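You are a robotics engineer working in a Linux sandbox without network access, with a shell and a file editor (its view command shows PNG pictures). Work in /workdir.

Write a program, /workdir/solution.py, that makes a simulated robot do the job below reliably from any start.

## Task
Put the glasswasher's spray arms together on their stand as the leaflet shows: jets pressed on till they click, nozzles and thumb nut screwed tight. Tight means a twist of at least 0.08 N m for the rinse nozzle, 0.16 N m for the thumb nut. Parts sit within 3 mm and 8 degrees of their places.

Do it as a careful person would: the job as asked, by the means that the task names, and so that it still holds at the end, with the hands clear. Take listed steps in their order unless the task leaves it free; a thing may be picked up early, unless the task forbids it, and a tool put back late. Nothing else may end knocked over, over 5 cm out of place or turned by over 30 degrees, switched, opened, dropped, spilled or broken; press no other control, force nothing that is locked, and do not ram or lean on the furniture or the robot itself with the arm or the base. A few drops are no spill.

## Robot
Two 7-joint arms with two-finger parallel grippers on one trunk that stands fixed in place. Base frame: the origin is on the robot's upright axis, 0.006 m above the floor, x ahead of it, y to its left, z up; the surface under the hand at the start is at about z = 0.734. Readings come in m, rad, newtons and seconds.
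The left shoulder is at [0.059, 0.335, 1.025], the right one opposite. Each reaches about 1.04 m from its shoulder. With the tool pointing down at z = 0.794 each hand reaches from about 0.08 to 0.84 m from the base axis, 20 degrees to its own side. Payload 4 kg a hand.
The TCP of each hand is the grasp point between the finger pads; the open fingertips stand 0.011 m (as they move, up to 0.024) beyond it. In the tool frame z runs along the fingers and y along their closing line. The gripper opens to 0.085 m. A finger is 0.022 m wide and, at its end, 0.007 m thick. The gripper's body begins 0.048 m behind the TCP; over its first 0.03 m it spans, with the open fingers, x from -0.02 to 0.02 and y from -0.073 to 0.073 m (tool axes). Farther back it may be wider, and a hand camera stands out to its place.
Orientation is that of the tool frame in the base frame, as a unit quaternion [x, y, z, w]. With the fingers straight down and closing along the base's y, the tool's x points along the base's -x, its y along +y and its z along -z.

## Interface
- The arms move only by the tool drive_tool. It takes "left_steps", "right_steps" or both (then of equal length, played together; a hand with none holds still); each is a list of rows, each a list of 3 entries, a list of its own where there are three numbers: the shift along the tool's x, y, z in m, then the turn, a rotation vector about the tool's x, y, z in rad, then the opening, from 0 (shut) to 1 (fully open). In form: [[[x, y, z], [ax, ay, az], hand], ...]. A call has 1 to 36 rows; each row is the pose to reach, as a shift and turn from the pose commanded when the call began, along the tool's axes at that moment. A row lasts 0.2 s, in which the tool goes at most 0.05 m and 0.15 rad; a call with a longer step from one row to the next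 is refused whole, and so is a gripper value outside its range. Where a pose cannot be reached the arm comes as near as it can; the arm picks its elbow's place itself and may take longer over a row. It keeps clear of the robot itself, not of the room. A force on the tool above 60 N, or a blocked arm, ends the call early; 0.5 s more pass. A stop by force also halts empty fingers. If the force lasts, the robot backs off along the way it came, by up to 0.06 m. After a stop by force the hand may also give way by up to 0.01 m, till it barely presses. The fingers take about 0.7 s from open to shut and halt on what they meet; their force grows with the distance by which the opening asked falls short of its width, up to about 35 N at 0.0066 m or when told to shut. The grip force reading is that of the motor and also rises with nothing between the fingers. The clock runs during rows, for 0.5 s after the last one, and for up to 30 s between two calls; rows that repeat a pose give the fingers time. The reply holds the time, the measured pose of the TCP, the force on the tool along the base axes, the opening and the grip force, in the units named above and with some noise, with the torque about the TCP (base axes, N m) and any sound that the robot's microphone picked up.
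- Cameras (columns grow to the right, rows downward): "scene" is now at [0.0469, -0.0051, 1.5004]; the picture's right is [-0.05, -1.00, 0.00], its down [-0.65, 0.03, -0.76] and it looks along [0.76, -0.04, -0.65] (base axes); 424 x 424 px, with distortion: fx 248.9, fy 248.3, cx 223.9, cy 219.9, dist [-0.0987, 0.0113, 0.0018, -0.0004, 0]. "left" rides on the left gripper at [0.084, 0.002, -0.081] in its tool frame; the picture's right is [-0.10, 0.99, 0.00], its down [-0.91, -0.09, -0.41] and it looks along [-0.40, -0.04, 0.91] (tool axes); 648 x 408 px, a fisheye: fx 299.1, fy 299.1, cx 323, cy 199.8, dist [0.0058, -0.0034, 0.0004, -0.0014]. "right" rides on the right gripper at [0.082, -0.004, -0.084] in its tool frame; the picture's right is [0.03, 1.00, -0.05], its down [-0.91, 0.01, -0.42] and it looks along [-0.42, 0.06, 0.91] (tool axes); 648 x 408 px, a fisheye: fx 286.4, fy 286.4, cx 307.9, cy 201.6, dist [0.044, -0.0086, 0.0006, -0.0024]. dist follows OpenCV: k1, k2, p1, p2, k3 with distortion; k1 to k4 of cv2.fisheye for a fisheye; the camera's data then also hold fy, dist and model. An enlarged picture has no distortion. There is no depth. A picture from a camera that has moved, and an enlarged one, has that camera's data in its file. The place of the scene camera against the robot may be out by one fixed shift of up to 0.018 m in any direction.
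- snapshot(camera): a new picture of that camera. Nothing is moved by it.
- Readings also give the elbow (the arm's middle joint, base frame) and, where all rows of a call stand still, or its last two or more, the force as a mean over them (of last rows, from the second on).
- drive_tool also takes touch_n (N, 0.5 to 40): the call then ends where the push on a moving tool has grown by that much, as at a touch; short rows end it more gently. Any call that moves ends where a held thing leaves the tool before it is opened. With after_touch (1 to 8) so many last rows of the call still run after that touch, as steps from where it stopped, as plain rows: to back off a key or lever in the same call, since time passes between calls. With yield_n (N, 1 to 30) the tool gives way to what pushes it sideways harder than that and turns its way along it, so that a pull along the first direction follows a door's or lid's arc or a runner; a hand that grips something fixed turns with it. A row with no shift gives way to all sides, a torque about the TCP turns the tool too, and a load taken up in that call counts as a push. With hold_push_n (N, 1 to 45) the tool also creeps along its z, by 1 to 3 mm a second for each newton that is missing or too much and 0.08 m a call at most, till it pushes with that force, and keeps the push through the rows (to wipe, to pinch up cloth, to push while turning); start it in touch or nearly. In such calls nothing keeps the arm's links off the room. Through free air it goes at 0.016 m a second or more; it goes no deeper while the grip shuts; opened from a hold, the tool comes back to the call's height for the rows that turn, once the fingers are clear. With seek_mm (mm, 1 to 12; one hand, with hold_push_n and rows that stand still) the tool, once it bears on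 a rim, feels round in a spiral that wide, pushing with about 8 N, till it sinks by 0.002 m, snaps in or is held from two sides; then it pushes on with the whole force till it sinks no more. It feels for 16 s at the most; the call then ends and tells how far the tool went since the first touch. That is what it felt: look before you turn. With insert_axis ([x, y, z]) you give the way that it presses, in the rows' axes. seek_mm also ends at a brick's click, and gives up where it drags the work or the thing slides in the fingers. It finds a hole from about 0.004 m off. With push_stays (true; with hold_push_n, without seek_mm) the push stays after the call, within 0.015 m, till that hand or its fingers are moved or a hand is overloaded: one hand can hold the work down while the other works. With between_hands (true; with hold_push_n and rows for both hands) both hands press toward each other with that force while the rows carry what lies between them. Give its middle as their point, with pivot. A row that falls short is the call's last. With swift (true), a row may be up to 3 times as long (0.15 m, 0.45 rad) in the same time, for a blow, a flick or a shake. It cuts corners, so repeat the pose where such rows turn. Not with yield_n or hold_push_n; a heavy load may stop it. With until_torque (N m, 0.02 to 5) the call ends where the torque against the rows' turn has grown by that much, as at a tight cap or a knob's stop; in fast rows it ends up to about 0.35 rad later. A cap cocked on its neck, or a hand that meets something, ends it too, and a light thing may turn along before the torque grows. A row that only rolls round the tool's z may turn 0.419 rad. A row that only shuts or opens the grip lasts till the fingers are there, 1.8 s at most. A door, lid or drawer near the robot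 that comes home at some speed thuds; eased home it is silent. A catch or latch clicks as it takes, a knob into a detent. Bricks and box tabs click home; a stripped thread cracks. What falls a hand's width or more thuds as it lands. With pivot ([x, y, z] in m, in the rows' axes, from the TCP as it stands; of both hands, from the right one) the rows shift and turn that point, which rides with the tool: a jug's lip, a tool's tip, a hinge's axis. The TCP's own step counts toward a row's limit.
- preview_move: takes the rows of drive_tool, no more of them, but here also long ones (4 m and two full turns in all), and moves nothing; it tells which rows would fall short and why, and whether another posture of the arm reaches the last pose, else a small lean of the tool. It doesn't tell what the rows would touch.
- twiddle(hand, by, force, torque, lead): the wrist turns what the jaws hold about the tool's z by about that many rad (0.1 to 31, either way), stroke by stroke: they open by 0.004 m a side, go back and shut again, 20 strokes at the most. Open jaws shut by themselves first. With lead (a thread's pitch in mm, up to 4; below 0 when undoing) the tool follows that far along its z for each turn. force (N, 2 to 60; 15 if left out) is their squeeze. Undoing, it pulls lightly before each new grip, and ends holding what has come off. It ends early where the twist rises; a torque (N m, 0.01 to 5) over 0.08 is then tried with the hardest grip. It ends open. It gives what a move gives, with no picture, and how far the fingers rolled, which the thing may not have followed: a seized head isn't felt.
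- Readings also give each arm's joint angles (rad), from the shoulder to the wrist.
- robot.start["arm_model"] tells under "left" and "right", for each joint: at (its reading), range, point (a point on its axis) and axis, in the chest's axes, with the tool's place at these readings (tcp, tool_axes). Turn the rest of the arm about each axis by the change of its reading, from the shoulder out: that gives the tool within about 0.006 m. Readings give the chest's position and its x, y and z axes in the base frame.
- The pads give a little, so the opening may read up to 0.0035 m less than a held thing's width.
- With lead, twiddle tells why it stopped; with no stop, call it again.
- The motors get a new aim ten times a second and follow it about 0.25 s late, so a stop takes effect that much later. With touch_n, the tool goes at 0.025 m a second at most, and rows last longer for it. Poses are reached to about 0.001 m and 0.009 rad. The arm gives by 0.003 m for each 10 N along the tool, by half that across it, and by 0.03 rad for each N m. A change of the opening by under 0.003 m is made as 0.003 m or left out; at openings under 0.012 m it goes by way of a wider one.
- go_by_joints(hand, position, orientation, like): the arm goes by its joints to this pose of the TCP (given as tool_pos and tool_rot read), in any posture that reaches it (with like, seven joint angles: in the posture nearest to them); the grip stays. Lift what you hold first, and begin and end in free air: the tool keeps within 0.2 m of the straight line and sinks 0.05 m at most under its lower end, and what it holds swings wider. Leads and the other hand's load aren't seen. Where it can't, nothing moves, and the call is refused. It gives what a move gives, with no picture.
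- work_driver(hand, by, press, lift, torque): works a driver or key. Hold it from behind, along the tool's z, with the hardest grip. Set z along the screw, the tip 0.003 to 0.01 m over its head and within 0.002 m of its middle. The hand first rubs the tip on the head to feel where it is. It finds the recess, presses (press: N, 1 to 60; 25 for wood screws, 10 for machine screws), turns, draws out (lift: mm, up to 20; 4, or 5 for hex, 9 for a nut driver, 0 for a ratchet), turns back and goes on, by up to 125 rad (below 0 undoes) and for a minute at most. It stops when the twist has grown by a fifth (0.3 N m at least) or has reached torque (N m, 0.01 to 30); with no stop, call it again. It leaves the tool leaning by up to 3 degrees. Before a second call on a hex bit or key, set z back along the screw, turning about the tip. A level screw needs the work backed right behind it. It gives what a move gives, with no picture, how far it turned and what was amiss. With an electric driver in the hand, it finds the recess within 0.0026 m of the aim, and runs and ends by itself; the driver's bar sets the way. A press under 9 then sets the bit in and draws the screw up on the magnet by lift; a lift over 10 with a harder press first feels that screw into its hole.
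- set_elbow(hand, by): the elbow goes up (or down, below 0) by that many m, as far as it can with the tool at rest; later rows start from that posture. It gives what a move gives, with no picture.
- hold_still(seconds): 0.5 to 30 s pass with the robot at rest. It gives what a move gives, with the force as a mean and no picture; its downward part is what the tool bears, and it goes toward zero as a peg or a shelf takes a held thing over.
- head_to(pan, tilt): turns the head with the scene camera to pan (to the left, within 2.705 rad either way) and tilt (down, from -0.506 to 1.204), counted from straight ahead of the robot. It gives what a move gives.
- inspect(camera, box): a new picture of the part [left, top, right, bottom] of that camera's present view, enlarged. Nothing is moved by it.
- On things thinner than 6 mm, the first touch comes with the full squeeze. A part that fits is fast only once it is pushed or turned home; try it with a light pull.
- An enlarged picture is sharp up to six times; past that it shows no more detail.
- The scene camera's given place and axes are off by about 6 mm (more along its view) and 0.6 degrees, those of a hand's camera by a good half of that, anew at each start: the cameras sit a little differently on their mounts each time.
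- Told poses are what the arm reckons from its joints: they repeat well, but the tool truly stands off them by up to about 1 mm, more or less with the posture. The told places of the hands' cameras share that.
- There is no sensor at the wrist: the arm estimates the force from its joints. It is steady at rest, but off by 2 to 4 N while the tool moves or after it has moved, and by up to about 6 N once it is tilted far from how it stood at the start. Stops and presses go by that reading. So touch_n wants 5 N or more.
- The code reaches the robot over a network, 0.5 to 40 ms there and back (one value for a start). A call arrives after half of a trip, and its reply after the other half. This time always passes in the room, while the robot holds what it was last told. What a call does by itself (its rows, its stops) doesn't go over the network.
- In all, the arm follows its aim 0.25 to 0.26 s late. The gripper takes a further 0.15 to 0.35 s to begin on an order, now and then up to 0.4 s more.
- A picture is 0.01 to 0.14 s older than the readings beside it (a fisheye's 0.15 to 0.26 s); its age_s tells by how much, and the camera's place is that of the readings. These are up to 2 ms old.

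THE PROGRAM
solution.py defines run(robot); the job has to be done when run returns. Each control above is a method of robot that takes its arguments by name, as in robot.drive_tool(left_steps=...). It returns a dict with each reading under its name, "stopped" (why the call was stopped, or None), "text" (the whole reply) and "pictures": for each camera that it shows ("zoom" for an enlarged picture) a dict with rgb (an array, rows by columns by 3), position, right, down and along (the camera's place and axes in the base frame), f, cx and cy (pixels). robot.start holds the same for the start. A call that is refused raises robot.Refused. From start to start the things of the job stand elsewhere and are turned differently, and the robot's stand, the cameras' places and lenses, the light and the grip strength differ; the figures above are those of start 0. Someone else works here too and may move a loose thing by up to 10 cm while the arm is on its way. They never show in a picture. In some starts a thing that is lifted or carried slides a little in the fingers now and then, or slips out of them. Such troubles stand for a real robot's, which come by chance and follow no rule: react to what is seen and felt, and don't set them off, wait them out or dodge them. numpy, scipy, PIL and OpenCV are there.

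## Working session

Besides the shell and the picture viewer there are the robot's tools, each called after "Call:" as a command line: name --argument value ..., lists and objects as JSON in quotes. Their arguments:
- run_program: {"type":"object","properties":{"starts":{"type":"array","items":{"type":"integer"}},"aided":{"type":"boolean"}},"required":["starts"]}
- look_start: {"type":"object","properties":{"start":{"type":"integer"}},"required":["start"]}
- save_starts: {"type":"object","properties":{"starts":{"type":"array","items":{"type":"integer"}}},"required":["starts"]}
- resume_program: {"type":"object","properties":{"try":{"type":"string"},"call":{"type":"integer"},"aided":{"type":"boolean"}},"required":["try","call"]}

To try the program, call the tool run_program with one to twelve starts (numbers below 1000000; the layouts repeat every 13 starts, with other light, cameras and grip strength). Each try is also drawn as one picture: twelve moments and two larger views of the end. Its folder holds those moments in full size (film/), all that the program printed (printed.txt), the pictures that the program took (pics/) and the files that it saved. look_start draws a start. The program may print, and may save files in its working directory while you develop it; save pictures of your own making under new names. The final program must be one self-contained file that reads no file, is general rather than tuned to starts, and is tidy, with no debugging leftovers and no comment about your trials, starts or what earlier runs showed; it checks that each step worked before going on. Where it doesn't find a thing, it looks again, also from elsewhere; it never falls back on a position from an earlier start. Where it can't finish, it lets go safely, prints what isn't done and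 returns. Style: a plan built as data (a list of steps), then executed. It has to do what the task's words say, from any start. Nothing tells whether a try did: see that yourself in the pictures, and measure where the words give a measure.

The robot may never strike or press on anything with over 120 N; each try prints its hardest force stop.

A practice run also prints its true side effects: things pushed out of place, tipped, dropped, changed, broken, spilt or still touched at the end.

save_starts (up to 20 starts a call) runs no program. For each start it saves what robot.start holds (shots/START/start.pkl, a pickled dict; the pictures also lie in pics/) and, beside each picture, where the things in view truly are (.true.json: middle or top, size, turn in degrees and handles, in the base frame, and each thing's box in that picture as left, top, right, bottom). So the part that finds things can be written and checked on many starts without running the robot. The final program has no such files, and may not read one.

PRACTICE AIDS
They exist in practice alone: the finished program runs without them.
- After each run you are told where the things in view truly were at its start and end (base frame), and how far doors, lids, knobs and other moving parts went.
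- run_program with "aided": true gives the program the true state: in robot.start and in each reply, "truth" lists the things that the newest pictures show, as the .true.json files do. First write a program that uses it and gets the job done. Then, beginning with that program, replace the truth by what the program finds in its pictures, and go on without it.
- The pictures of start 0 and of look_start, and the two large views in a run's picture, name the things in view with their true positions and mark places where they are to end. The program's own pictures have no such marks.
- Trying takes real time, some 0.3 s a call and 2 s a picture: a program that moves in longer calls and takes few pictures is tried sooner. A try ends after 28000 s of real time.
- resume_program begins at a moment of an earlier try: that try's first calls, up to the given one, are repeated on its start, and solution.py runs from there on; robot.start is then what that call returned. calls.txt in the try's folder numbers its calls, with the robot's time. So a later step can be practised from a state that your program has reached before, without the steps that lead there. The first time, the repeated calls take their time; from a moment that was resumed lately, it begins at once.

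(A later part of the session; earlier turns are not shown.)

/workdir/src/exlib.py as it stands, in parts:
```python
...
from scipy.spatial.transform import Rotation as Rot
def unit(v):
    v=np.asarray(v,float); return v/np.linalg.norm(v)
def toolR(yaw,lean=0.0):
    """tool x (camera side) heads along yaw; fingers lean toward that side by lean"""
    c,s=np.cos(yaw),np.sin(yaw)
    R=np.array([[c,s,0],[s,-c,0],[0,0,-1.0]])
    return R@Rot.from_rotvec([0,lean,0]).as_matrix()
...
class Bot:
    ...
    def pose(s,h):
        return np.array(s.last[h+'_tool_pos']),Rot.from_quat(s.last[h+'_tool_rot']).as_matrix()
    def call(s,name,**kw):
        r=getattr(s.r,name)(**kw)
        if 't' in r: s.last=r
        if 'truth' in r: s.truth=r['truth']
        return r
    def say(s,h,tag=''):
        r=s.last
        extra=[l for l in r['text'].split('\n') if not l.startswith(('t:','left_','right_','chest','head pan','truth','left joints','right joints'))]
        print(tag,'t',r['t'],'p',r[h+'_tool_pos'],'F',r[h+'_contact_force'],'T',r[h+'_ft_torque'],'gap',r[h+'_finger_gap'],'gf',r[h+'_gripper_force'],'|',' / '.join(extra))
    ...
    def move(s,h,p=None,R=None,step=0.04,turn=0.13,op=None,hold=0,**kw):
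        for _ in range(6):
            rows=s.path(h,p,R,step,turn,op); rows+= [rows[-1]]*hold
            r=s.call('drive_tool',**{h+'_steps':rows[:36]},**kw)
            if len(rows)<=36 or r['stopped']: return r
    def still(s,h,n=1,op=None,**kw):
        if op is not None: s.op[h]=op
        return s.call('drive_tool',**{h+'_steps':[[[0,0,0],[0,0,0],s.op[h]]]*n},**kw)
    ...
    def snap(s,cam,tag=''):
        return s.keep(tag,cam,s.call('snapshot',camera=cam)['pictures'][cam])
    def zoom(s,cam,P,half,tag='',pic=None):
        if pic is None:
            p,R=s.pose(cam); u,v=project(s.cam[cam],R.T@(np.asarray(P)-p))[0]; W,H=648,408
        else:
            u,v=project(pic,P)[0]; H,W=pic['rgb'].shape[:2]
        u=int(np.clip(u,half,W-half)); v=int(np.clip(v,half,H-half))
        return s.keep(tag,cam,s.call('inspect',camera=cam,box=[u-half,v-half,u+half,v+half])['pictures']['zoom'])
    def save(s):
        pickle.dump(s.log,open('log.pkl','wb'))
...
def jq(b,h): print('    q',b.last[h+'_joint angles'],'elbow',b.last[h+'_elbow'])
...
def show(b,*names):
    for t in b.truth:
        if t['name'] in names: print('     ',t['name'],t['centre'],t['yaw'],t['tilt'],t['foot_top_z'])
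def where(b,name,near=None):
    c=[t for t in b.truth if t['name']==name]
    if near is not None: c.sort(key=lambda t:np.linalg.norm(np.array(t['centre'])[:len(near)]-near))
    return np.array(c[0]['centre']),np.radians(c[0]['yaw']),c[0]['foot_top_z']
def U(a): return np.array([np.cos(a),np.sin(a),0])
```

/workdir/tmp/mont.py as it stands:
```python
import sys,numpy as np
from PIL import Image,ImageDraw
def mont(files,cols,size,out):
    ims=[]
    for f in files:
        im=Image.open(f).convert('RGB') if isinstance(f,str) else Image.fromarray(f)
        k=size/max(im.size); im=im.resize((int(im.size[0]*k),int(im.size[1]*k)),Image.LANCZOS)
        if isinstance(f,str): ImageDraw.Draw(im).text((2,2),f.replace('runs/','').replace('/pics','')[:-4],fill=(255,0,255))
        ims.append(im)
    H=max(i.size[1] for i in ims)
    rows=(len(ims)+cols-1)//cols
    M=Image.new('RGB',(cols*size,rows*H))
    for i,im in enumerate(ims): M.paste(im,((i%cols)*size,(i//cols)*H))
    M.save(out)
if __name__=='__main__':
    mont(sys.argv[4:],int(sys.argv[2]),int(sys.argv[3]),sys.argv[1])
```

Call:
run_program --starts '[0]' --aided true

```text
start 0: the program ran to its end; ended at 38 s after 24 calls; force stops 0; side effects: none; picture: runs/006_start0/film.png
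truly, at the start (base frame, m): spindle stand middle [0.729, -0.067, 0.806], turned -69.0 degrees; bearing bush middle [0.573, -0.329, 0.745], turned -89.0 degrees; wash arm middle [0.743, 0.354, 0.752], turned -10.0 degrees; spacer sleeve middle [0.744, -0.363, 0.754], turned 157.0 degrees; rinse arm middle [0.677, -0.484, 0.749], turned -16.0 degrees; bearing bush middle [0.548, -0.384, 0.745], turned 11.0 degrees; wash jet middle [0.791, 0.259, 0.747], turned 75.0 degrees; wash jet middle [0.689, 0.273, 0.747], turned -137.0 degrees; wash jet middle [0.675, 0.203, 0.747], turned 87.0 degrees; wash jet middle [0.776, 0.178, 0.747], turned 176.0 degrees; rinse nozzle middle [0.655, -0.345, 0.749], turned 145.0 degrees; rinse nozzle middle [0.632, -0.388, 0.749], turned -6.0 degrees; thumb nut middle [0.718, -0.422, 0.748], turned -159.0 degrees; parts tray middle [0.673, -0.405, 0.741], turned -95.0 degrees; parts tray middle [0.736, 0.269, 0.741], turned -93.0 degrees
truly, at the end (base frame, m): spindle stand middle [0.621, -0.068, 0.806], turned -76.0 degrees; bearing bush middle [0.573, -0.329, 0.745], turned -89.0 degrees; wash arm middle [0.743, 0.354, 0.752], turned -10.0 degrees; spacer sleeve middle [0.744, -0.363, 0.754], turned 157.0 degrees; rinse arm middle [0.677, -0.484, 0.749], turned -16.0 degrees; bearing bush middle [0.548, -0.384, 0.745], turned 11.0 degrees; wash jet middle [0.791, 0.259, 0.747], turned 75.0 degrees; wash jet middle [0.689, 0.273, 0.747], turned -137.0 degrees; wash jet middle [0.675, 0.203, 0.747], turned 87.0 degrees; wash jet middle [0.776, 0.178, 0.747], turned 176.0 degrees; rinse nozzle middle [0.655, -0.345, 0.749], turned 145.0 degrees; rinse nozzle middle [0.632, -0.388, 0.749], turned -6.0 degrees; thumb nut middle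 [0.718, -0.422, 0.748], turned -159.0 degrees; parts tray middle [0.736, 0.269, 0.741], turned -93.0 degrees; parts tray middle [0.673, -0.405, 0.741], turned -95.0 degrees
ik [0.28 0.4  0.   1.51 0.   1.24 0.02]
      spindle stand [0.729, -0.067, 0.806] -69.0 0 [0.734, 0.878]
ik [ 0.06  0.36  0.    1.57 -0.    1.21 -0.06]
 t 18.2 p [0.6358, -0.1031, 0.9497] F [-1.0, 0.1, 2.6] T [-0.1, -0.09, -0.22] gap 0.0424 gf 0.0 | 
      spindle stand [0.729, -0.067, 0.806] -69.0 0 [0.734, 0.878]
 t 19.2 p [0.6639, -0.093, 0.9095] F [-1.2, -0.4, 2.9] T [-0.11, 0.22, -0.1] gap 0.0424 gf 0.1 | 
      spindle stand [0.729, -0.067, 0.806] -69.0 0 [0.734, 0.878]
 t 20.1 p [0.6826, -0.0854, 0.84] F [-0.7, 0.5, 3.4] T [-0.18, 0.17, -0.09] gap 0.0424 gf 0.0 | 
      spindle stand [0.729, -0.067, 0.806] -69.0 0 [0.734, 0.878]
at t 21.1 p [0.7289, -0.0664, 0.8004] F [0.0, -0.9, 2.7] T [-0.02, 0.09, 0.03] gap 0.0424 gf 0.0 | 
grip t 23.6 p [0.7286, -0.0666, 0.8003] F [0.3, -0.7, 3.2] T [0.37, 0.12, 0.03] gap 0.0149 gf 34.7 | 
pull t 24.7 p [0.7285, -0.0666, 0.8003] F [9.7, 1.9, 3.2] T [0.33, 0.23, 0.09] gap 0.0149 gf 34.6 | 
pull t 26.1 p [0.7178, -0.0689, 0.8002] F [10.6, 0.1, 3.2] T [0.2, -0.04, -0.13] gap 0.0149 gf 35.1 | 
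pull t 27.3 p [0.7112, -0.0688, 0.7997] F [9.8, -0.9, 3.2] T [-0.18, 0.23, -0.1] gap 0.0149 gf 34.9 | 
      spindle stand [0.713, -0.069, 0.806] -70.0 0 [0.734, 0.878]
lift t 28.9 p [0.7042, -0.0689, 0.8] F [4.5, -0.3, -7.4] T [0.21, 0.21, -0.07] gap 0.0149 gf 34.9 | 
      spindle stand [0.706, -0.068, 0.806] -70.0 0 [0.734, 0.878]
down t 30.4 p [0.7058, -0.0681, 0.8] F [-4.6, -1.3, -4.4] T [-0.29, 0.42, -0.07] gap 0.0149 gf 34.9 | 
slid t 34.5 p [0.6165, -0.07, 0.7999] F [3.2, -2.0, -9.7] T [0.16, 0.13, 0.06] gap 0.0149 gf 34.4 | 
open t 36.0 p [0.6166, -0.0699, 0.8001] F [-0.9, -0.7, 1.6] T [-0.01, 0.11, 0.04] gap 0.0421 gf 0.0 | 
      spindle stand [0.621, -0.068, 0.806] -76.0 0 [0.734, 0.878]
```

```bash
cd /workdir
cat >> src/exlib.py <<'E'
def rel(b,h,d,n=1,op=None,hold=0,w=(0,0,0),**kw):
    R=b.pose(h)[1]
    if op is not None: b.op[h]=op
    d=R.T@np.array(d,float); w=R.T@np.array(w,float)
    rows=[[(d*i/n).tolist(),(w*i/n).tolist(),b.op[h]] for i in range(1,n+1)]
    return b.call('drive_tool',**{h+'_steps':rows+[rows[-1]]*hold},**kw)
def pick(b,h,c,foot,w,yaw,lean,clear=0.003):
    R=toolR(yaw,lean); tip=np.r_[c[:2],foot+clear+0.011*np.sin(abs(lean))]+U(yaw)*0.008*np.sin(lean); p=tip-0.0235*R[:,2]
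    b.move(h,p+0.03*Z,R,op=min(1,(w+0.02)/0.085)); b.move(h,p+0.005*Z,R); b.move(h,p,R); b.still(h,1,op=0); b.say(h,'grip')
    p,R=b.pose(h); off=R.T@(np.r_[c[:2],foot]-p); off[1]=0
    rel(b,h,0.18*Z,6)
    return off
E
cat src/exlib.py - > solution.py <<'E'
def run(robot):
    b=Bot(robot); h='right'
    b.move(h,[0.56,-0.3,0.9],toolR(0,0.5)); b.snap(h)
    c,_,ft=where(b,'bearing bush',[0.573,-0.329])
    off=pick(b,h,c,ft[0],0.032,-0.3,0.5)
    st,sy,ft=where(b,'spindle stand'); top=np.r_[st[:2],ft[1]]
    R=toolR(0.4,0.5)
    b.move(h,top+0.02*Z-R@off,R); b.zoom(h,top+0.02*Z,90); show(b,'spindle stand','bearing bush')
    st,sy,ft=where(b,'spindle stand'); top=np.r_[st[:2],ft[1]]
    b.move(h,top+0.003*Z-R@off,R); b.say(h,'over')
    rel(b,h,-0.03*Z,10,touch_n=8); b.say(h,'in'); b.zoom(h,top,90); show(b,'spindle stand','bearing bush')
    if b.last['stopped']:
        b.call('drive_tool',right_steps=[[[0,0,0],[0,0,0],0]]*5,hold_push_n=8,seek_mm=3,insert_axis=(R.T@-Z).tolist()); b.say(h,'seek')
    rel(b,h,-0.07*Z,14,touch_n=10); b.say(h,'down'); b.snap(h); show(b,'spindle stand','bearing bush')
    b.still(h,1,op=0.5); b.say(h,'open'); b.snap(h); show(b,'spindle stand','bearing bush')
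    rel(b,h,0.14*Z,5); b.move(h,[0.48,-0.3,0.98],toolR(0))
    h='left'
    b.move(h,[0.68,0.3,0.9],toolR(0)); b.snap(h)
    c,y,ft=where(b,'wash arm')
    off=pick(b,h,c,ft[0],0.051,y,0,0.012)
    b.snap(h); show(b,'wash arm')
    R=toolR(sy)
    b.move(h,top+0.02*Z-R@off,R); b.zoom(h,top+0.02*Z,150); show(b,'spindle stand','wash arm'); jq(b,h)
    b.move(h,top+0.003*Z-R@off,R); b.say(h,'over')
    rel(b,h,-0.03*Z,10,touch_n=8); b.say(h,'in'); b.zoom(h,top,90); show(b,'spindle stand','wash arm')
    if b.last['stopped']:
        b.call('drive_tool',left_steps=[[[0,0,0],[0,0,0],0]]*5,hold_push_n=8,seek_mm=3); b.say(h,'seek')
    rel(b,h,-0.07*Z,14,touch_n=10); b.say(h,'down'); b.snap(h); show(b,'spindle stand','wash arm')
    b.still(h,1,op=0.75); b.say(h,'open'); b.snap(h); show(b,'spindle stand','wash arm','bearing bush')
    rel(b,h,0.12*Z,5); b.snap(h)
    b.save()
E
```

```text
(no output)
```

Call:
resume_program --try "006_start0" --call 24 --aided true

```text
start 0: the program ran to its end; ended at 82 s after 38 calls; force stops 0; side effects: none; picture: runs/007_start0/film.png
truly, at the start (base frame, m): spindle stand middle [0.729, -0.067, 0.806], turned -69.0 degrees; bearing bush middle [0.573, -0.329, 0.745], turned -89.0 degrees; wash arm middle [0.743, 0.354, 0.752], turned -10.0 degrees; spacer sleeve middle [0.744, -0.363, 0.754], turned 157.0 degrees; rinse arm middle [0.677, -0.484, 0.749], turned -16.0 degrees; bearing bush middle [0.548, -0.384, 0.745], turned 11.0 degrees; wash jet middle [0.791, 0.259, 0.747], turned 75.0 degrees; wash jet middle [0.689, 0.273, 0.747], turned -137.0 degrees; wash jet middle [0.675, 0.203, 0.747], turned 87.0 degrees; wash jet middle [0.776, 0.178, 0.747], turned 176.0 degrees; rinse nozzle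 middle [0.655, -0.345, 0.749], turned 145.0 degrees; rinse nozzle middle [0.632, -0.388, 0.749], turned -6.0 degrees; thumb nut middle [0.718, -0.422, 0.748], turned -159.0 degrees; parts tray middle [0.673, -0.405, 0.741], turned -95.0 degrees; parts tray middle [0.736, 0.269, 0.741], turned -93.0 degrees
truly, at the end (base frame, m): spindle stand middle [0.621, -0.068, 0.806], turned -76.0 degrees; wash arm middle [0.621, -0.068, 0.785], turned -76.0 degrees; spacer sleeve middle [0.744, -0.363, 0.754], turned 157.0 degrees; rinse arm middle [0.677, -0.484, 0.749], turned -16.0 degrees; bearing bush middle [0.548, -0.384, 0.745], turned 11.0 degrees; wash jet middle [0.791, 0.259, 0.747], turned 75.0 degrees; wash jet middle [0.675, 0.203, 0.747], turned 87.0 degrees; wash jet middle [0.776, 0.178, 0.747], turned 176.0 degrees; rinse nozzle middle [0.655, -0.345, 0.749], turned 145.0 degrees; rinse nozzle middle [0.632, -0.388, 0.749], turned -6.0 degrees; thumb nut middle [0.718, -0.422, 0.748], turned -159.0 degrees; parts tray middle [0.673, -0.405, 0.741], turned -95.0 degrees; parts tray middle [0.736, 0.269, 0.741], turned -93.0 degrees
548, -0.384, 0.745] 11.0 0 [0.738, 0.752]
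over t 49.3 p [0.6145, -0.0717, 0.9108] F [-0.2, -0.6, 2.3] T [-0.13, 0.08, -0.09] gap 0.0324 gf 34.8 | 
in t 51.8 p [0.6144, -0.0715, 0.8801] F [-0.4, -0.7, 2.4] T [-0.04, 0.09, 0.01] gap 0.0324 gf 34.8 | 
      spindle stand [0.621, -0.068, 0.806] -76.0 0 [0.734, 0.878]
      bearing bush [0.621, -0.069, 0.858] -49.0 1 [0.851, 0.866]
      bearing bush [0.548, -0.384, 0.745] 11.0 0 [0.738, 0.752]
down t 55.3 p [0.6146, -0.0712, 0.8095] F [-2.3, 0.6, 1.4] T [-0.03, -0.06, -0.06] gap 0.0324 gf 34.7 | 
      spindle stand [0.621, -0.068, 0.806] -76.0 0 [0.734, 0.878]
      bearing bush [0.621, -0.069, 0.788] -49.0 1 [0.78, 0.795]
      bearing bush [0.548, -0.384, 0.745] 11.0 0 [0.738, 0.752]
open t 56.5 p [0.6156, -0.0712, 0.8104] F [-0.5, 0.1, 2.1] T [-0.08, -0.03, -0.17] gap 0.0424 gf 0.0 | 
      spindle stand [0.621, -0.068, 0.806] -76.0 0 [0.734, 0.878]
      bearing bush [0.621, -0.068, 0.763] -46.0 0 [0.756, 0.771]
      bearing bush [0.548, -0.384, 0.745] 11.0 0 [0.738, 0.752]
grip t 67.8 p [0.743, 0.3542, 0.7728] F [-1.1, -0.1, -0.2] T [-0.02, -0.16, -0.01] gap 0.0508 gf 34.8 | 
      wash arm [0.744, 0.353, 0.932] -10.0 0 [0.917, 0.946]
      spindle stand [0.621, -0.068, 0.806] -76.0 0 [0.734, 0.878]
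      wash arm [0.621, -0.069, 0.911] -76.0 0 [0.896, 0.925]
    q [0.586, 1.108, -0.178, 0.382, 0.162, 1.658, 0.674] elbow [0.376, 0.1261, 1.2139]
over t 73.3 p [0.6214, -0.0675, 0.9161] F [0.2, 0.6, -0.8] T [-0.09, 0.03, -0.03] gap 0.0508 gf 35.1 | 
in t 75.8 p [0.6209, -0.0676, 0.8857] F [-0.8, 0.3, -1.2] T [0.01, -0.15, 0.03] gap 0.0508 gf 35.3 | 
      spindle stand [0.621, -0.068, 0.806] -76.0 0 [0.734, 0.878]
      wash arm [0.621, -0.068, 0.865] -76.0 0 [0.85, 0.879]
down t 79.2 p [0.6211, -0.0677, 0.8308] F [-1.1, 0.5, 0.6] T [0.0, -0.1, -0.09] gap 0.0508 gf 34.9 | stopped in row 14 (left hand): the force on the tool changed by as much as was asked; the commanded pose now lies on the row's line, as far along as the tool got
      spindle stand [0.621, -0.068, 0.806] -76.0 0 [0.734, 0.878]
      wash arm [0.621, -0.068, 0.81] -76.0 0 [0.795, 0.824]
open t 80.3 p [0.6211, -0.0677, 0.8308] F [-0.6, 0.0, 0.4] T [0.02, -0.07, -0.09] gap 0.064 gf 0.1 | 
      spindle stand [0.621, -0.068, 0.806] -76.0 0 [0.734, 0.878]
      bearing bush [0.621, -0.068, 0.763] -46.0 0 [0.756, 0.771]
      wash arm [0.621, -0.068, 0.785] -76.0 0 [0.771, 0.799]
      bearing bush [0.548, -0.384, 0.745] 11.0 0 [0.738, 0.752]
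```

```bash
cd /workdir; d=$(ls -d runs/* | tail -1); head -22 $d/printed.txt; python3 tmp/mont.py tmp/a.png 4 420 $(ls $d/pics/*zoom.png)
```

```text
grip t 44.8 p [0.5661, -0.3273, 0.7668] F [-1.9, 0.3, 1.2] T [-0.03, -0.14, 0.08] gap 0.0324 gf 34.7 | 
      spindle stand [0.621, -0.068, 0.806] -76.0 0 [0.734, 0.878]
      bearing bush [0.622, -0.067, 0.903] -48.0 1 [0.896, 0.911]
      bearing bush [0.548, -0.384, 0.745] 11.0 0 [0.738, 0.752]
over t 49.3 p [0.6145, -0.0717, 0.9108] F [-0.2, -0.6, 2.3] T [-0.13, 0.08, -0.09] gap 0.0324 gf 34.8 | 
in t 51.8 p [0.6144, -0.0715, 0.8801] F [-0.4, -0.7, 2.4] T [-0.04, 0.09, 0.01] gap 0.0324 gf 34.8 | 
      spindle stand [0.621, -0.068, 0.806] -76.0 0 [0.734, 0.878]
      bearing bush [0.621, -0.069, 0.858] -49.0 1 [0.851, 0.866]
      bearing bush [0.548, -0.384, 0.745] 11.0 0 [0.738, 0.752]
down t 55.3 p [0.6146, -0.0712, 0.8095] F [-2.3, 0.6, 1.4] T [-0.03, -0.06, -0.06] gap 0.0324 gf 34.7 | 
      spindle stand [0.621, -0.068, 0.806] -76.0 0 [0.734, 0.878]
      bearing bush [0.621, -0.069, 0.788] -49.0 1 [0.78, 0.795]
      bearing bush [0.548, -0.384, 0.745] 11.0 0 [0.738, 0.752]
open t 56.5 p [0.6156, -0.0712, 0.8104] F [-0.5, 0.1, 2.1] T [-0.08, -0.03, -0.17] gap 0.0424 gf 0.0 | 
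      spindle stand [0.621, -0.068, 0.806] -76.0 0 [0.734, 0.878]
      bearing bush [0.621, -0.068, 0.763] -46.0 0 [0.756, 0.771]
      bearing bush [0.548, -0.384, 0.745] 11.0 0 [0.738, 0.752]
grip t 67.8 p [0.743, 0.3542, 0.7728] F [-1.1, -0.1, -0.2] T [-0.02, -0.16, -0.01] gap 0.0508 gf 34.8 | 
      wash arm [0.744, 0.353, 0.932] -10.0 0 [0.917, 0.946]
      spindle stand [0.621, -0.068, 0.806] -76.0 0 [0.734, 0.878]
      wash arm [0.621, -0.069, 0.911] -76.0 0 [0.896, 0.925]
    q [0.586, 1.108, -0.178, 0.382, 0.162, 1.658, 0.674] elbow [0.376, 0.1261, 1.2139]
```

View /workdir/tmp/a.png

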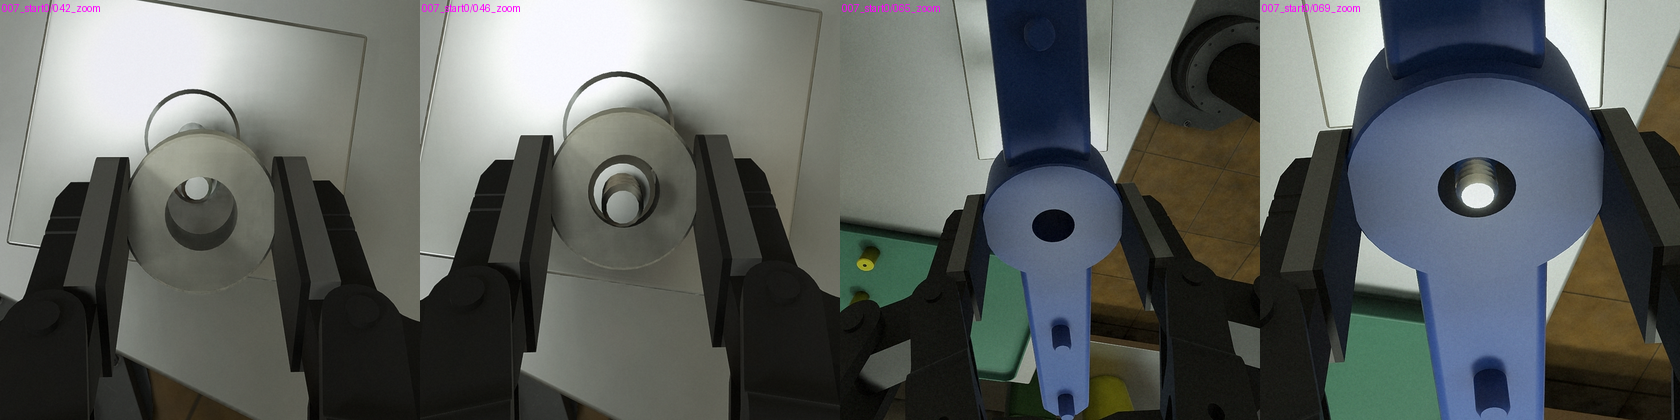

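```bash
cd /workdir; python3 - <<'E'
import json,numpy as np
def bp(f,u,v,z):
    c=json.load(open(f)); d=np.array(c['right'])*(u-c['cx'])/c['f']+np.array(c['down'])*(v-c['cy'])/c['f']+c['along']; o=np.array(c['position']); return o+d*(z-o[2])/d[2]
P=[bp('runs/002_start0/pics/004_zoom.json',*uv,0.766) for uv in [(498,137),(459,249),(383,464),(355,540)]]
print(np.linalg.norm(P[0]-P[3])/2,np.linalg.norm(P[1]-P[2])/2,np.linalg.norm(P[0]-P[1]),np.linalg.norm(P[2]-P[3]))
P=[bp('runs/002_start0/pics/005_zoom.json',*uv,0.761) for uv in [(208,204),(196,389),(186,543)]]
print(np.linalg.norm(P[0]-P[1]),np.linalg.norm(P[1]-P[2]))
E
cat src/exlib.py - > solution.py <<'E'
def run(robot):
    b=Bot(robot); h='left'
    for near,r in (([0.675,0.203],0.124),([0.689,0.273],0.069)):
        b.move(h,[0.62,0.18,0.93],toolR(-0.3)); b.snap(h)
        c,_,ft=where(b,'wash jet',near)
        off=pick(b,h,c,ft[0],0.019,-0.3,0,0.005)
        R=toolR(-0.3)
        b.move(h,[0.6,0.06,0.9],R); b.snap(h)
        w,y,ft=where(b,'wash arm'); top=np.r_[w[:2],ft[1]]-r*U(y)
        b.move(h,top+0.02*Z-R@off,R); b.zoom(h,top+0.02*Z,80)
        b.move(h,top+0.003*Z-R@off,R); b.say(h,'over')
        for i in range(9):
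            rel(b,h,-0.002*Z,1,hold=2); b.say(h,'in')
            if b.last[h+'_contact_force'][2]>25: break
        b.zoom(h,top,80); print(where(b,'wash jet',top));show(b,'spindle stand','wash arm')
        b.still(h,1,op=0.45); b.say(h,'open')
        rel(b,h,0.12*Z,5); b.snap(h);print(where(b,'wash jet',top));show(b,'spindle stand','wash arm')
    b.save()
E
cat > tmp/last.sh <<'E'
#!/bin/bash
ls -d /workdir/runs/* | tail -1
E
chmod +x tmp/last.sh
python3 - <<'E'
s=open('/workdir/src/exlib.py').read()
s=s.replace("def unit(v):","""import builtins
_LOG=open('log.txt','w')
def print(*a,**k):
    builtins.print(*a,**k,file=_LOG,flush=True)
np.set_printoptions(precision=4,suppress=True,linewidth=200)
def unit(v):""",1)
open('/workdir/src/exlib.py','w').write(s)
t=open('/workdir/solution.py').read()
open('/workdir/solution.py','w').write(s+t[t.index('def run(robot)'):])
E
```

```text
0.12819568285113936 0.06915640515103941 0.05952084960009599 0.05856151379419597
0.09894377545812984 0.09976415256375967
```

```bash
cd /workdir; sed -i 's/,0.124)/,0.128)/; s/,0.069)/,0.0685)/' solution.py; tail -1 runs/007_start0/calls.txt
```

```text
62 81.8 s snapshot
```

Call:
resume_program --try "007_start0" --call 62 --aided true

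```text
start 0: the program ran to its end; ended at 135 s after 51 calls; force stops 0; side effects: none; picture: runs/008_start0/film.png
truly, at the start (base frame, m): spindle stand middle [0.729, -0.067, 0.806], turned -69.0 degrees; bearing bush middle [0.573, -0.329, 0.745], turned -89.0 degrees; wash arm middle [0.743, 0.354, 0.752], turned -10.0 degrees; spacer sleeve middle [0.744, -0.363, 0.754], turned 157.0 degrees; rinse arm middle [0.677, -0.484, 0.749], turned -16.0 degrees; bearing bush middle [0.548, -0.384, 0.745], turned 11.0 degrees; wash jet middle [0.791, 0.259, 0.747], turned 75.0 degrees; wash jet middle [0.689, 0.273, 0.747], turned -137.0 degrees; wash jet middle [0.675, 0.203, 0.747], turned 87.0 degrees; wash jet middle [0.776, 0.178, 0.747], turned 176.0 degrees; rinse nozzle middle [0.655, -0.345, 0.749], turned 145.0 degrees; rinse nozzle middle [0.632, -0.388, 0.749], turned -6.0 degrees; thumb nut middle [0.718, -0.422, 0.748], turned -159.0 degrees; parts tray middle [0.673, -0.405, 0.741], turned -95.0 degrees; parts tray middle [0.736, 0.269, 0.741], turned -93.0 degrees
truly, at the end (base frame, m): spindle stand middle [0.621, -0.068, 0.806], turned -76.0 degrees; wash arm middle [0.621, -0.069, 0.785], turned -78.0 degrees; spacer sleeve middle [0.744, -0.363, 0.754], turned 157.0 degrees; rinse arm middle [0.677, -0.484, 0.749], turned -16.0 degrees; bearing bush middle [0.548, -0.384, 0.745], turned 11.0 degrees; wash jet middle [0.791, 0.259, 0.747], turned 75.0 degrees; wash jet middle [0.607, -0.001, 0.802], turned -137.0 degrees; wash jet middle [0.594, 0.056, 0.802], turned 88.0 degrees; wash jet middle [0.776, 0.178, 0.747], turned 176.0 degrees; rinse nozzle middle [0.655, -0.345, 0.749], turned 145.0 degrees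; rinse nozzle middle [0.632, -0.388, 0.749], turned -6.0 degrees; thumb nut middle [0.718, -0.422, 0.748], turned -159.0 degrees; parts tray middle [0.673, -0.405, 0.741], turned -95.0 degrees; parts tray middle [0.736, 0.269, 0.741], turned -93.0 degrees
```

```bash
cd /workdir; d=$(tmp/last.sh); cat $d/log.txt; python3 tmp/mont.py tmp/a.png 4 420 $(ls $d/pics/*zoom.png)
```

```text
grip t 88.2 p [0.6746, 0.203, 0.7663] F [0.6, -1.2, 0.4] T [0.11, 0.09, 0.0] gap 0.0184 gf 34.8 | 
over t 94.7 p [0.5899, 0.0564, 0.8298] F [0.5, 0.3, 0.6] T [-0.13, 0.12, -0.16] gap 0.0184 gf 35.2 | 
in t 95.8 p [0.5901, 0.0565, 0.8281] F [-0.7, 0.2, 0.8] T [-0.08, -0.07, -0.07] gap 0.0184 gf 34.6 | 
in t 96.9 p [0.5901, 0.0565, 0.8262] F [0.0, 0.5, 1.2] T [-0.09, 0.0, -0.03] gap 0.0184 gf 34.8 | 
in t 98.0 p [0.59, 0.0564, 0.8241] F [-0.3, -0.3, 1.3] T [-0.05, -0.06, -0.01] gap 0.0184 gf 34.5 | 
in t 99.1 p [0.5901, 0.0564, 0.8221] F [-0.1, 0.3, 1.4] T [-0.12, -0.03, 0.06] gap 0.0184 gf 34.6 | 
in t 100.2 p [0.5901, 0.0566, 0.8199] F [-0.6, 0.2, 1.4] T [-0.1, -0.08, 0.01] gap 0.0184 gf 34.6 | 
in t 101.3 p [0.59, 0.0565, 0.8181] F [-0.9, 0.8, 1.2] T [-0.23, -0.11, -0.03] gap 0.0184 gf 35.0 | 
in t 102.4 p [0.5901, 0.0566, 0.8163] F [-0.2, 0.0, 0.9] T [-0.07, 0.01, -0.04] gap 0.0184 gf 34.9 | 
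in t 103.5 p [0.5904, 0.0563, 0.815] F [-0.2, -0.2, 2.6] T [-0.04, 0.0, -0.06] gap 0.0184 gf 34.4 | 
in t 104.7 p [0.5909, 0.0564, 0.8142] F [-0.2, -0.1, 5.3] T [0.01, 0.01, -0.04] gap 0.0184 gf 35.3 | 
(array([0.592, 0.056, 0.795]), np.float64(1.5184364492350666), [0.786, 0.805])
      spindle stand [0.621, -0.068, 0.806] -76.0 0 [0.734, 0.878]
      wash arm [0.621, -0.068, 0.786] -77.0 3 [0.763, 0.809]
open t 107.0 p [0.5906, 0.0564, 0.8151] F [-0.3, -0.5, 0.3] T [0.02, -0.05, -0.04] gap 0.0383 gf 0.0 | 
(array([0.591, 0.055, 0.802]), np.float64(1.5707963267948966), [0.792, 0.811])
      spindle stand [0.621, -0.068, 0.806] -76.0 0 [0.734, 0.878]
      wash arm [0.621, -0.069, 0.785] -77.0 0 [0.771, 0.8]
grip t 114.2 p [0.6881, 0.273, 0.7649] F [-0.3, 0.0, -1.3] T [-0.04, -0.03, 0.03] gap 0.0189 gf 34.8 | 
over t 121.7 p [0.604, -0.0013, 0.8284] F [0.3, 0.8, -0.4] T [-0.1, 0.06, 0.01] gap 0.0189 gf 35.1 | 
in t 122.8 p [0.604, -0.0013, 0.826] F [-0.5, 0.7, -0.4] T [-0.04, -0.07, 0.07] gap 0.0189 gf 34.9 | 
in t 124.0 p [0.604, -0.0013, 0.824] F [-0.1, 0.1, -0.9] T [0.06, -0.04, 0.07] gap 0.0189 gf 35.0 | 
in t 125.1 p [0.6039, -0.0013, 0.822] F [0.0, -0.3, -0.6] T [0.11, -0.03, -0.01] gap 0.0189 gf 34.7 | 
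in t 126.2 p [0.604, -0.0014, 0.8202] F [0.3, 0.2, -1.5] T [0.02, 0.01, 0.03] gap 0.0189 gf 34.8 | 
in t 127.3 p [0.6042, -0.001, 0.8185] F [0.0, 2.1, -0.1] T [-0.05, -0.03, 0.06] gap 0.0189 gf 35.0 | 
in t 128.4 p [0.6044, -0.0005, 0.8175] F [0.5, 3.1, 0.5] T [0.02, 0.11, 0.09] gap 0.0189 gf 34.5 | 
in t 129.5 p [0.6049, -0.0003, 0.8171] F [0.1, 3.7, 3.1] T [0.02, 0.1, 0.08] gap 0.0189 gf 34.2 | 
in t 130.6 p [0.6049, -0.0001, 0.8167] F [0.1, 3.8, 4.5] T [0.01, 0.11, 0.08] gap 0.0189 gf 34.8 | 
in t 131.7 p [0.6052, -0.0, 0.8163] F [-0.3, 4.3, 6.9] T [0.03, 0.11, 0.08] gap 0.0189 gf 34.8 | 
(array([0.607, 0.   , 0.799]), np.float64(-2.3911010752322315), [0.789, 0.808])
      spindle stand [0.621, -0.068, 0.806] -76.0 0 [0.734, 0.878]
      wash arm [0.621, -0.068, 0.786] -78.0 3 [0.763, 0.808]
open t 133.7 p [0.605, -0.0, 0.8171] F [1.1, 0.2, -1.1] T [0.04, 0.1, 0.0] gap 0.0389 gf 0.0 | 
(array([ 0.607, -0.001,  0.802]), np.float64(-2.3911010752322315), [0.792, 0.811])
      spindle stand [0.621, -0.068, 0.806] -76.0 0 [0.734, 0.878]
      wash arm [0.621, -0.069, 0.785] -78.0 0 [0.771, 0.8]
```

View /workdir/tmp/a.png

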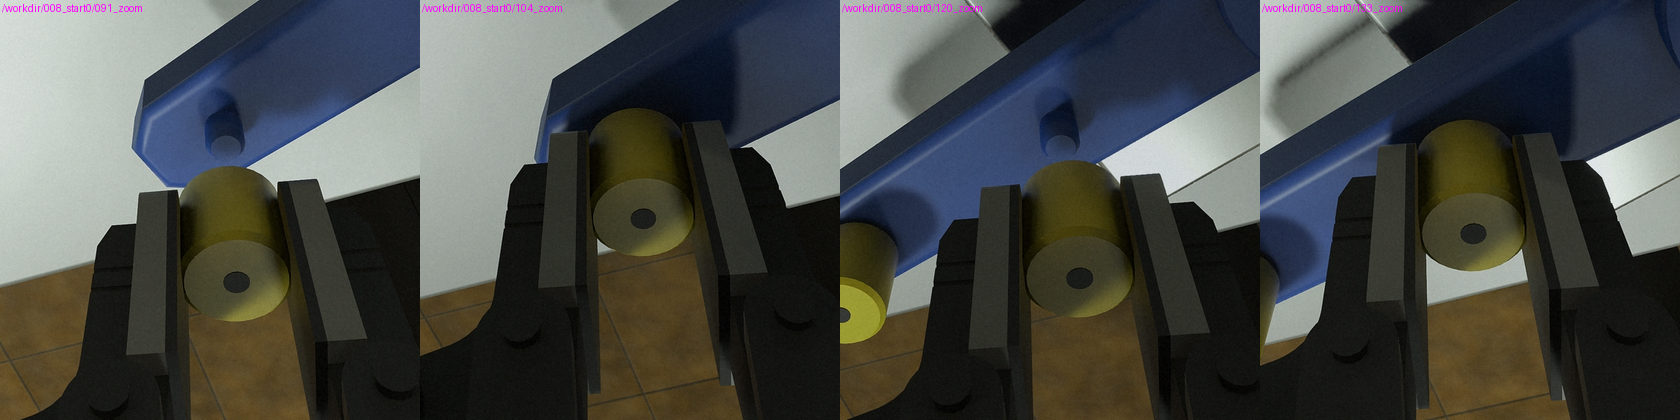

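```bash
cd /workdir; tail -6 runs/008_start0/calls.txt; cat src/exlib.py - > solution.py <<'E'
def run(robot):
    b=Bot(robot); h='left'
    def press(n):
        for i in range(n):
            rel(b,h,-0.0016*Z,1,hold=2); b.say(h,'in'); print('    ',where(b,'wash jet',b.pose(h)[0][:2])[::2]); 
            print('     ',[(t['name'],t['yaw'],t['tilt']) for t in b.truth if t['name'] in('spindle stand','wash arm')])
            if b.last[h+'_contact_force'][2]>35 or 'click' in b.last['text']: break
        print({k:v for k,v in b.last.items() if k not in ('truth','text') and not k.startswith(('left','right'))})
        b.snap(h); show(b,'spindle stand','wash arm')
        rel(b,h,0.006*Z,4)
        b.still(h,1,op=0.45); b.say(h,'open')
        rel(b,h,0.06*Z,3); b.snap(h);show(b,'spindle stand','wash arm','wash jet')
    press(10)
    c,_,ft=where(b,'wash jet',[0.594,0.056])
    R=toolR(-0.3); p=np.r_[c[:2],ft[0]+0.0285]
    b.move(h,p+0.03*Z,R); b.move(h,p,R); b.still(h,1,op=0)
    rel(b,h,-0.006*Z,3)
    press(10)
    b.save()
E
```

```text
108 130.6 s drive_tool
109 131.7 s drive_tool
110 131.7 s inspect
111 133.7 s drive_tool
112 135.2 s drive_tool
113 135.2 s snapshot
```

Call:
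resume_program --try "008_start0" --call 110 --aided true

```text
start 0: the program ran to its end; ended at 167 s after 36 calls; force stops 0; side effects: none; picture: runs/009_start0/film.png
truly, at the start (base frame, m): spindle stand middle [0.729, -0.067, 0.806], turned -69.0 degrees; bearing bush middle [0.573, -0.329, 0.745], turned -89.0 degrees; wash arm middle [0.743, 0.354, 0.752], turned -10.0 degrees; spacer sleeve middle [0.744, -0.363, 0.754], turned 157.0 degrees; rinse arm middle [0.677, -0.484, 0.749], turned -16.0 degrees; bearing bush middle [0.548, -0.384, 0.745], turned 11.0 degrees; wash jet middle [0.791, 0.259, 0.747], turned 75.0 degrees; wash jet middle [0.689, 0.273, 0.747], turned -137.0 degrees; wash jet middle [0.675, 0.203, 0.747], turned 87.0 degrees; wash jet middle [0.776, 0.178, 0.747], turned 176.0 degrees; rinse nozzle middle [0.655, -0.345, 0.749], turned 145.0 degrees; rinse nozzle middle [0.632, -0.388, 0.749], turned -6.0 degrees; thumb nut middle [0.718, -0.422, 0.748], turned -159.0 degrees; parts tray middle [0.673, -0.405, 0.741], turned -95.0 degrees; parts tray middle [0.736, 0.269, 0.741], turned -93.0 degrees
truly, at the end (base frame, m): spindle stand middle [0.621, -0.068, 0.806], turned -76.0 degrees; wash arm middle [0.621, -0.069, 0.785], turned -82.0 degrees; spacer sleeve middle [0.744, -0.363, 0.754], turned 157.0 degrees; rinse arm middle [0.677, -0.484, 0.749], turned -16.0 degrees; bearing bush middle [0.548, -0.384, 0.745], turned 11.0 degrees; wash jet middle [0.791, 0.259, 0.747], turned 75.0 degrees; wash jet middle [0.611, 0.0, 0.801], turned -136.0 degrees; wash jet middle [0.603, 0.058, 0.801], turned 87.0 degrees; wash jet middle [0.776, 0.178, 0.747], turned 176.0 degrees; rinse nozzle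 middle [0.655, -0.345, 0.749], turned 145.0 degrees; rinse nozzle middle [0.632, -0.388, 0.749], turned -6.0 degrees; thumb nut middle [0.718, -0.422, 0.748], turned -159.0 degrees; parts tray middle [0.736, 0.269, 0.741], turned -93.0 degrees; parts tray middle [0.673, -0.405, 0.741], turned -95.0 degrees
```

```bash
cd /workdir; d=$(tmp/last.sh); cat $d/log.txt
```

```text
in t 132.9 p [0.6055, -0.0001, 0.8163] F [-1.3, 6.0, 9.0] T [0.06, 0.17, 0.06] gap 0.0189 gf 34.8 | 
     (array([0.607, 0.   , 0.798]), [0.789, 0.808])
      [('spindle stand', -76.0, 0), ('wash arm', -79.0, 3)]
in t 134.0 p [0.6058, 0.0, 0.816] F [-0.9, 6.2, 11.0] T [0.07, 0.12, 0.07] gap 0.0189 gf 34.7 | 
     (array([0.607, 0.   , 0.798]), [0.788, 0.808])
      [('spindle stand', -76.0, 0), ('wash arm', -79.0, 3)]
in t 135.1 p [0.6063, 0.0003, 0.8153] F [-1.9, 7.0, 12.4] T [-0.12, 0.04, 0.03] gap 0.0189 gf 34.9 | heard: snap
     (array([0.608, 0.   , 0.798]), [0.788, 0.807])
      [('spindle stand', -76.0, 0), ('wash arm', -79.0, 3)]
in t 136.2 p [0.607, 0.0005, 0.8153] F [-2.2, 7.2, 14.2] T [-0.12, 0.07, 0.03] gap 0.0189 gf 34.5 | 
     (array([0.609, 0.   , 0.798]), [0.788, 0.807])
      [('spindle stand', -76.0, 0), ('wash arm', -80.0, 3)]
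in t 137.4 p [0.6072, 0.0007, 0.8151] F [-2.3, 7.3, 16.5] T [-0.13, 0.01, 0.03] gap 0.0192 gf 35.2 | 
     (array([0.609, 0.   , 0.797]), [0.787, 0.807])
      [('spindle stand', -76.0, 0), ('wash arm', -80.0, 3)]
in t 138.5 p [0.6078, 0.0007, 0.8149] F [-2.6, 7.6, 18.0] T [-0.11, 0.04, 0.03] gap 0.0192 gf 34.8 | 
     (array([0.609, 0.   , 0.797]), [0.787, 0.807])
      [('spindle stand', -76.0, 0), ('wash arm', -81.0, 3)]
in t 139.6 p [0.608, 0.0009, 0.8147] F [-2.7, 9.1, 20.6] T [-0.13, 0.04, 0.05] gap 0.0192 gf 34.9 | 
     (array([0.609, 0.   , 0.797]), [0.787, 0.807])
      [('spindle stand', -76.0, 0), ('wash arm', -81.0, 3)]
in t 140.7 p [0.6083, 0.0009, 0.8146] F [-3.0, 9.3, 21.9] T [-0.11, 0.05, 0.04] gap 0.0192 gf 34.5 | 
     (array([0.61 , 0.001, 0.797]), [0.787, 0.807])
      [('spindle stand', -76.0, 0), ('wash arm', -81.0, 3)]
in t 141.8 p [0.6089, 0.0009, 0.8135] F [-3.1, 9.5, 23.4] T [-0.13, 0.12, 0.02] gap 0.0192 gf 34.8 | 
     (array([0.61 , 0.001, 0.797]), [0.787, 0.807])
      [('spindle stand', -76.0, 0), ('wash arm', -81.0, 3)]
in t 142.9 p [0.6087, 0.0008, 0.8128] F [-2.1, 9.3, 24.1] T [-0.16, 0.1, 0.04] gap 0.0192 gf 34.6 | 
     (array([0.61 , 0.001, 0.797]), [0.787, 0.807])
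      [('spindle stand', -76.0, 0), ('wash arm', -81.0, 4)]
{'stopped': None, 't': 142.9, 'chest position': [-0.0006, 0.0001, 1.0247], 'chest axes': [[1.0, 0.0, 0.0006], [0.0, 1.0, -0.0002], [-0.0006, 0.0002, 1.0]], 'head pan, tilt': [-0.049, 0.702], 'pictures': {}}
      spindle stand [0.621, -0.068, 0.806] -76.0 0 [0.734, 0.878]
      wash arm [0.621, -0.068, 0.786] -81.0 4 [0.762, 0.809]
open t 146.2 p [0.6083, 0.0006, 0.8141] F [0.8, 0.4, -0.9] T [0.0, -0.02, -0.02] gap 0.0383 gf 0.1 | 
      spindle stand [0.621, -0.068, 0.806] -76.0 0 [0.734, 0.878]
      wash arm [0.621, -0.069, 0.785] -81.0 0 [0.771, 0.8]
      wash jet [0.791, 0.259, 0.747] 75.0 0 [0.738, 0.757]
      wash jet [0.61, -0.001, 0.801] -135.0 0 [0.791, 0.81]
      wash jet [0.601, 0.057, 0.802] 86.0 0 [0.792, 0.811]
      wash jet [0.776, 0.178, 0.747] 176.0 0 [0.738, 0.757]
in t 152.7 p [0.6022, 0.0576, 0.8154] F [-0.4, 2.3, 4.7] T [-0.25, 0.04, -0.08] gap 0.0189 gf 34.8 | 
     (array([0.601, 0.058, 0.796]), [0.786, 0.806])
      [('spindle stand', -76.0, 0), ('wash arm', -81.0, 3)]
in t 153.8 p [0.6018, 0.0576, 0.815] F [-0.3, 2.7, 6.7] T [-0.27, 0.06, -0.05] gap 0.0189 gf 34.2 | 
     (array([0.601, 0.058, 0.796]), [0.786, 0.805])
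      [('spindle stand', -76.0, 0), ('wash arm', -81.0, 3)]
in t 154.9 p [0.6024, 0.0577, 0.8145] F [-0.7, 3.1, 8.1] T [-0.24, 0.08, -0.04] gap 0.0189 gf 35.0 | 
     (array([0.602, 0.058, 0.795]), [0.786, 0.805])
      [('spindle stand', -76.0, 0), ('wash arm', -81.0, 3)]
in t 156.0 p [0.6026, 0.0577, 0.8142] F [-0.7, 3.1, 9.4] T [-0.23, 0.07, -0.04] gap 0.0189 gf 35.1 | 
     (array([0.602, 0.058, 0.795]), [0.785, 0.805])
      [('spindle stand', -76.0, 0), ('wash arm', -82.0, 4)]
in t 157.1 p [0.6029, 0.0579, 0.8138] F [-0.6, 3.2, 10.8] T [-0.22, 0.06, -0.02] gap 0.0189 gf 35.3 | 
     (array([0.602, 0.058, 0.795]), [0.785, 0.804])
      [('spindle stand', -76.0, 0), ('wash arm', -82.0, 4)]
in t 158.2 p [0.6034, 0.058, 0.8134] F [-0.9, 3.3, 13.0] T [-0.17, 0.07, -0.05] gap 0.0189 gf 34.7 | 
     (array([0.603, 0.058, 0.794]), [0.784, 0.804])
      [('spindle stand', -76.0, 0), ('wash arm', -82.0, 4)]
in t 159.3 p [0.6038, 0.058, 0.8132] F [-1.1, 3.6, 14.4] T [-0.16, 0.06, -0.07] gap 0.0184 gf 35.0 | 
     (array([0.603, 0.058, 0.794]), [0.784, 0.804])
      [('spindle stand', -76.0, 0), ('wash arm', -82.0, 4)]
in t 160.4 p [0.604, 0.058, 0.8129] F [-0.9, 3.6, 15.9] T [-0.13, 0.05, -0.05] gap 0.0184 gf 35.2 | 
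     (array([0.603, 0.058, 0.794]), [0.784, 0.803])
      [('spindle stand', -76.0, 0), ('wash arm', -82.0, 4)]
in t 161.6 p [0.6042, 0.058, 0.8127] F [-1.1, 3.8, 17.3] T [-0.12, 0.06, -0.05] gap 0.0184 gf 34.2 | 
     (array([0.603, 0.058, 0.793]), [0.784, 0.803])
      [('spindle stand', -76.0, 0), ('wash arm', -82.0, 4)]
in t 162.7 p [0.6046, 0.0585, 0.812] F [-0.7, 4.9, 19.1] T [-0.39, 0.19, -0.08] gap 0.0189 gf 34.9 | heard: snap
     (array([0.604, 0.059, 0.793]), [0.783, 0.803])
      [('spindle stand', -76.0, 0), ('wash arm', -82.0, 4)]
{'stopped': None, 't': 162.7, 'chest position': [-0.0005, -0.0, 1.0247], 'chest axes': [[1.0, 0.0, 0.0004], [0.0, 1.0, -0.0001], [-0.0004, 0.0001, 1.0]], 'head pan, tilt': [-0.049, 0.702], 'heard': 'snap', 'pictures': {}}
      spindle stand [0.621, -0.068, 0.806] -76.0 0 [0.733, 0.878]
      wash arm [0.621, -0.068, 0.786] -82.0 4 [0.761, 0.811]
open t 165.9 p [0.6032, 0.0582, 0.814] F [1.3, 1.1, 0.3] T [-0.17, 0.25, -0.03] gap 0.0389 gf 0.0 | 
      spindle stand [0.621, -0.068, 0.806] -76.0 0 [0.734, 0.878]
      wash arm [0.621, -0.069, 0.785] -82.0 0 [0.771, 0.8]
      wash jet [0.791, 0.259, 0.747] 75.0 0 [0.738, 0.757]
      wash jet [0.611, 0.0, 0.801] -136.0 0 [0.791, 0.81]
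      wash jet [0.603, 0.058, 0.801] 87.0 0 [0.791, 0.81]
      wash jet [0.776, 0.178, 0.747] 176.0 0 [0.738, 0.757]
```

```bash
cd /workdir
cat src/exlib.py - > solution.py <<'E'
def run(robot):
    b=Bot(robot); h='left'
    for near in ([0.594,0.056],[0.607,0]):
        c,_,ft=where(b,'wash jet',near)
        R=toolR(-0.3); p=np.r_[c[:2],ft[1]+0.0243]
        b.move(h,p+0.02*Z,R,op=0); b.move(h,p+0.002*Z,R); b.say(h,'over')
        rel(b,h,-0.015*Z,8,touch_n=5);b.say(h,'touch')
        for i in range(12):
            rel(b,h,-0.0016*Z,1,hold=2); b.say(h,'in')
            if b.last[h+'_contact_force'][2]>35 or 'heard' in b.last: break
        rel(b,h,0.05*Z,4); b.snap(h); show(b,'spindle stand','wash arm')
    b.move(h,[0.55,0.1,0.98]); b.move(h,[0.5,0.3,1.0],toolR(0))
    h='right'
    st,sy,ft=where(b,'spindle stand'); top=np.r_[st[:2],ft[1]]
    for name,w,clear,depth in (('spacer sleeve',0.025,0.017,0.085),('rinse arm',0.036,0.006,0.055)):
        b.snap(h); c,y,ft=where(b,name)
        if name!='rinse arm': y=0
        b.move(h,c+[-0.03,0,0.12],toolR(y)); b.snap(h); c,_,ft=where(b,name)
        off=pick(b,h,c,ft[0],w,y,0,clear)
        R=toolR(sy+np.pi/2)
        b.move(h,top+0.02*Z-R@off,R); b.zoom(h,top+0.02*Z,110); show(b,'spindle stand',name); jq(b,h)
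        b.move(h,top+0.003*Z-R@off,R); b.say(h,'over')
        rel(b,h,-depth*Z,25,touch_n=8); b.say(h,'down'); show(b,name)
        b.still(h,1,op=(w+0.015)/0.085); b.say(h,'open'); show(b,name)
        rel(b,h,0.12*Z,5); b.move(h,[0.6,-0.3,0.95],toolR(0))
    b.snap(h); c,y,ft=where(b,'rinse nozzle',[0.655,-0.345])
    off=pick(b,h,c,ft[0],0.022,0,0,0.004)
    b.move(h,[0.55,-0.15,0.94],toolR(0)); b.snap(h)
    w,y,ft=where(b,'rinse arm'); show(b,'rinse arm'); top=np.r_[w[:2],ft[1]]-0.1003*U(y)
    R=toolR(y+np.pi/2)
    b.move(h,top+0.02*Z-R@off,R); b.zoom(h,top+0.02*Z,80); jq(b,h)
    b.move(h,top+0.003*Z-R@off,R); b.say(h,'over')
    for i in range(10):
        rel(b,h,-0.0016*Z,1,hold=2); b.say(h,'in'); print('    ',where(b,'rinse nozzle',top[:2])); show(b,'rinse arm')
        if b.last[h+'_contact_force'][2]>5: break
    b.zoom(h,top,80)
    b.save()
E
```

```text
(no output)
```

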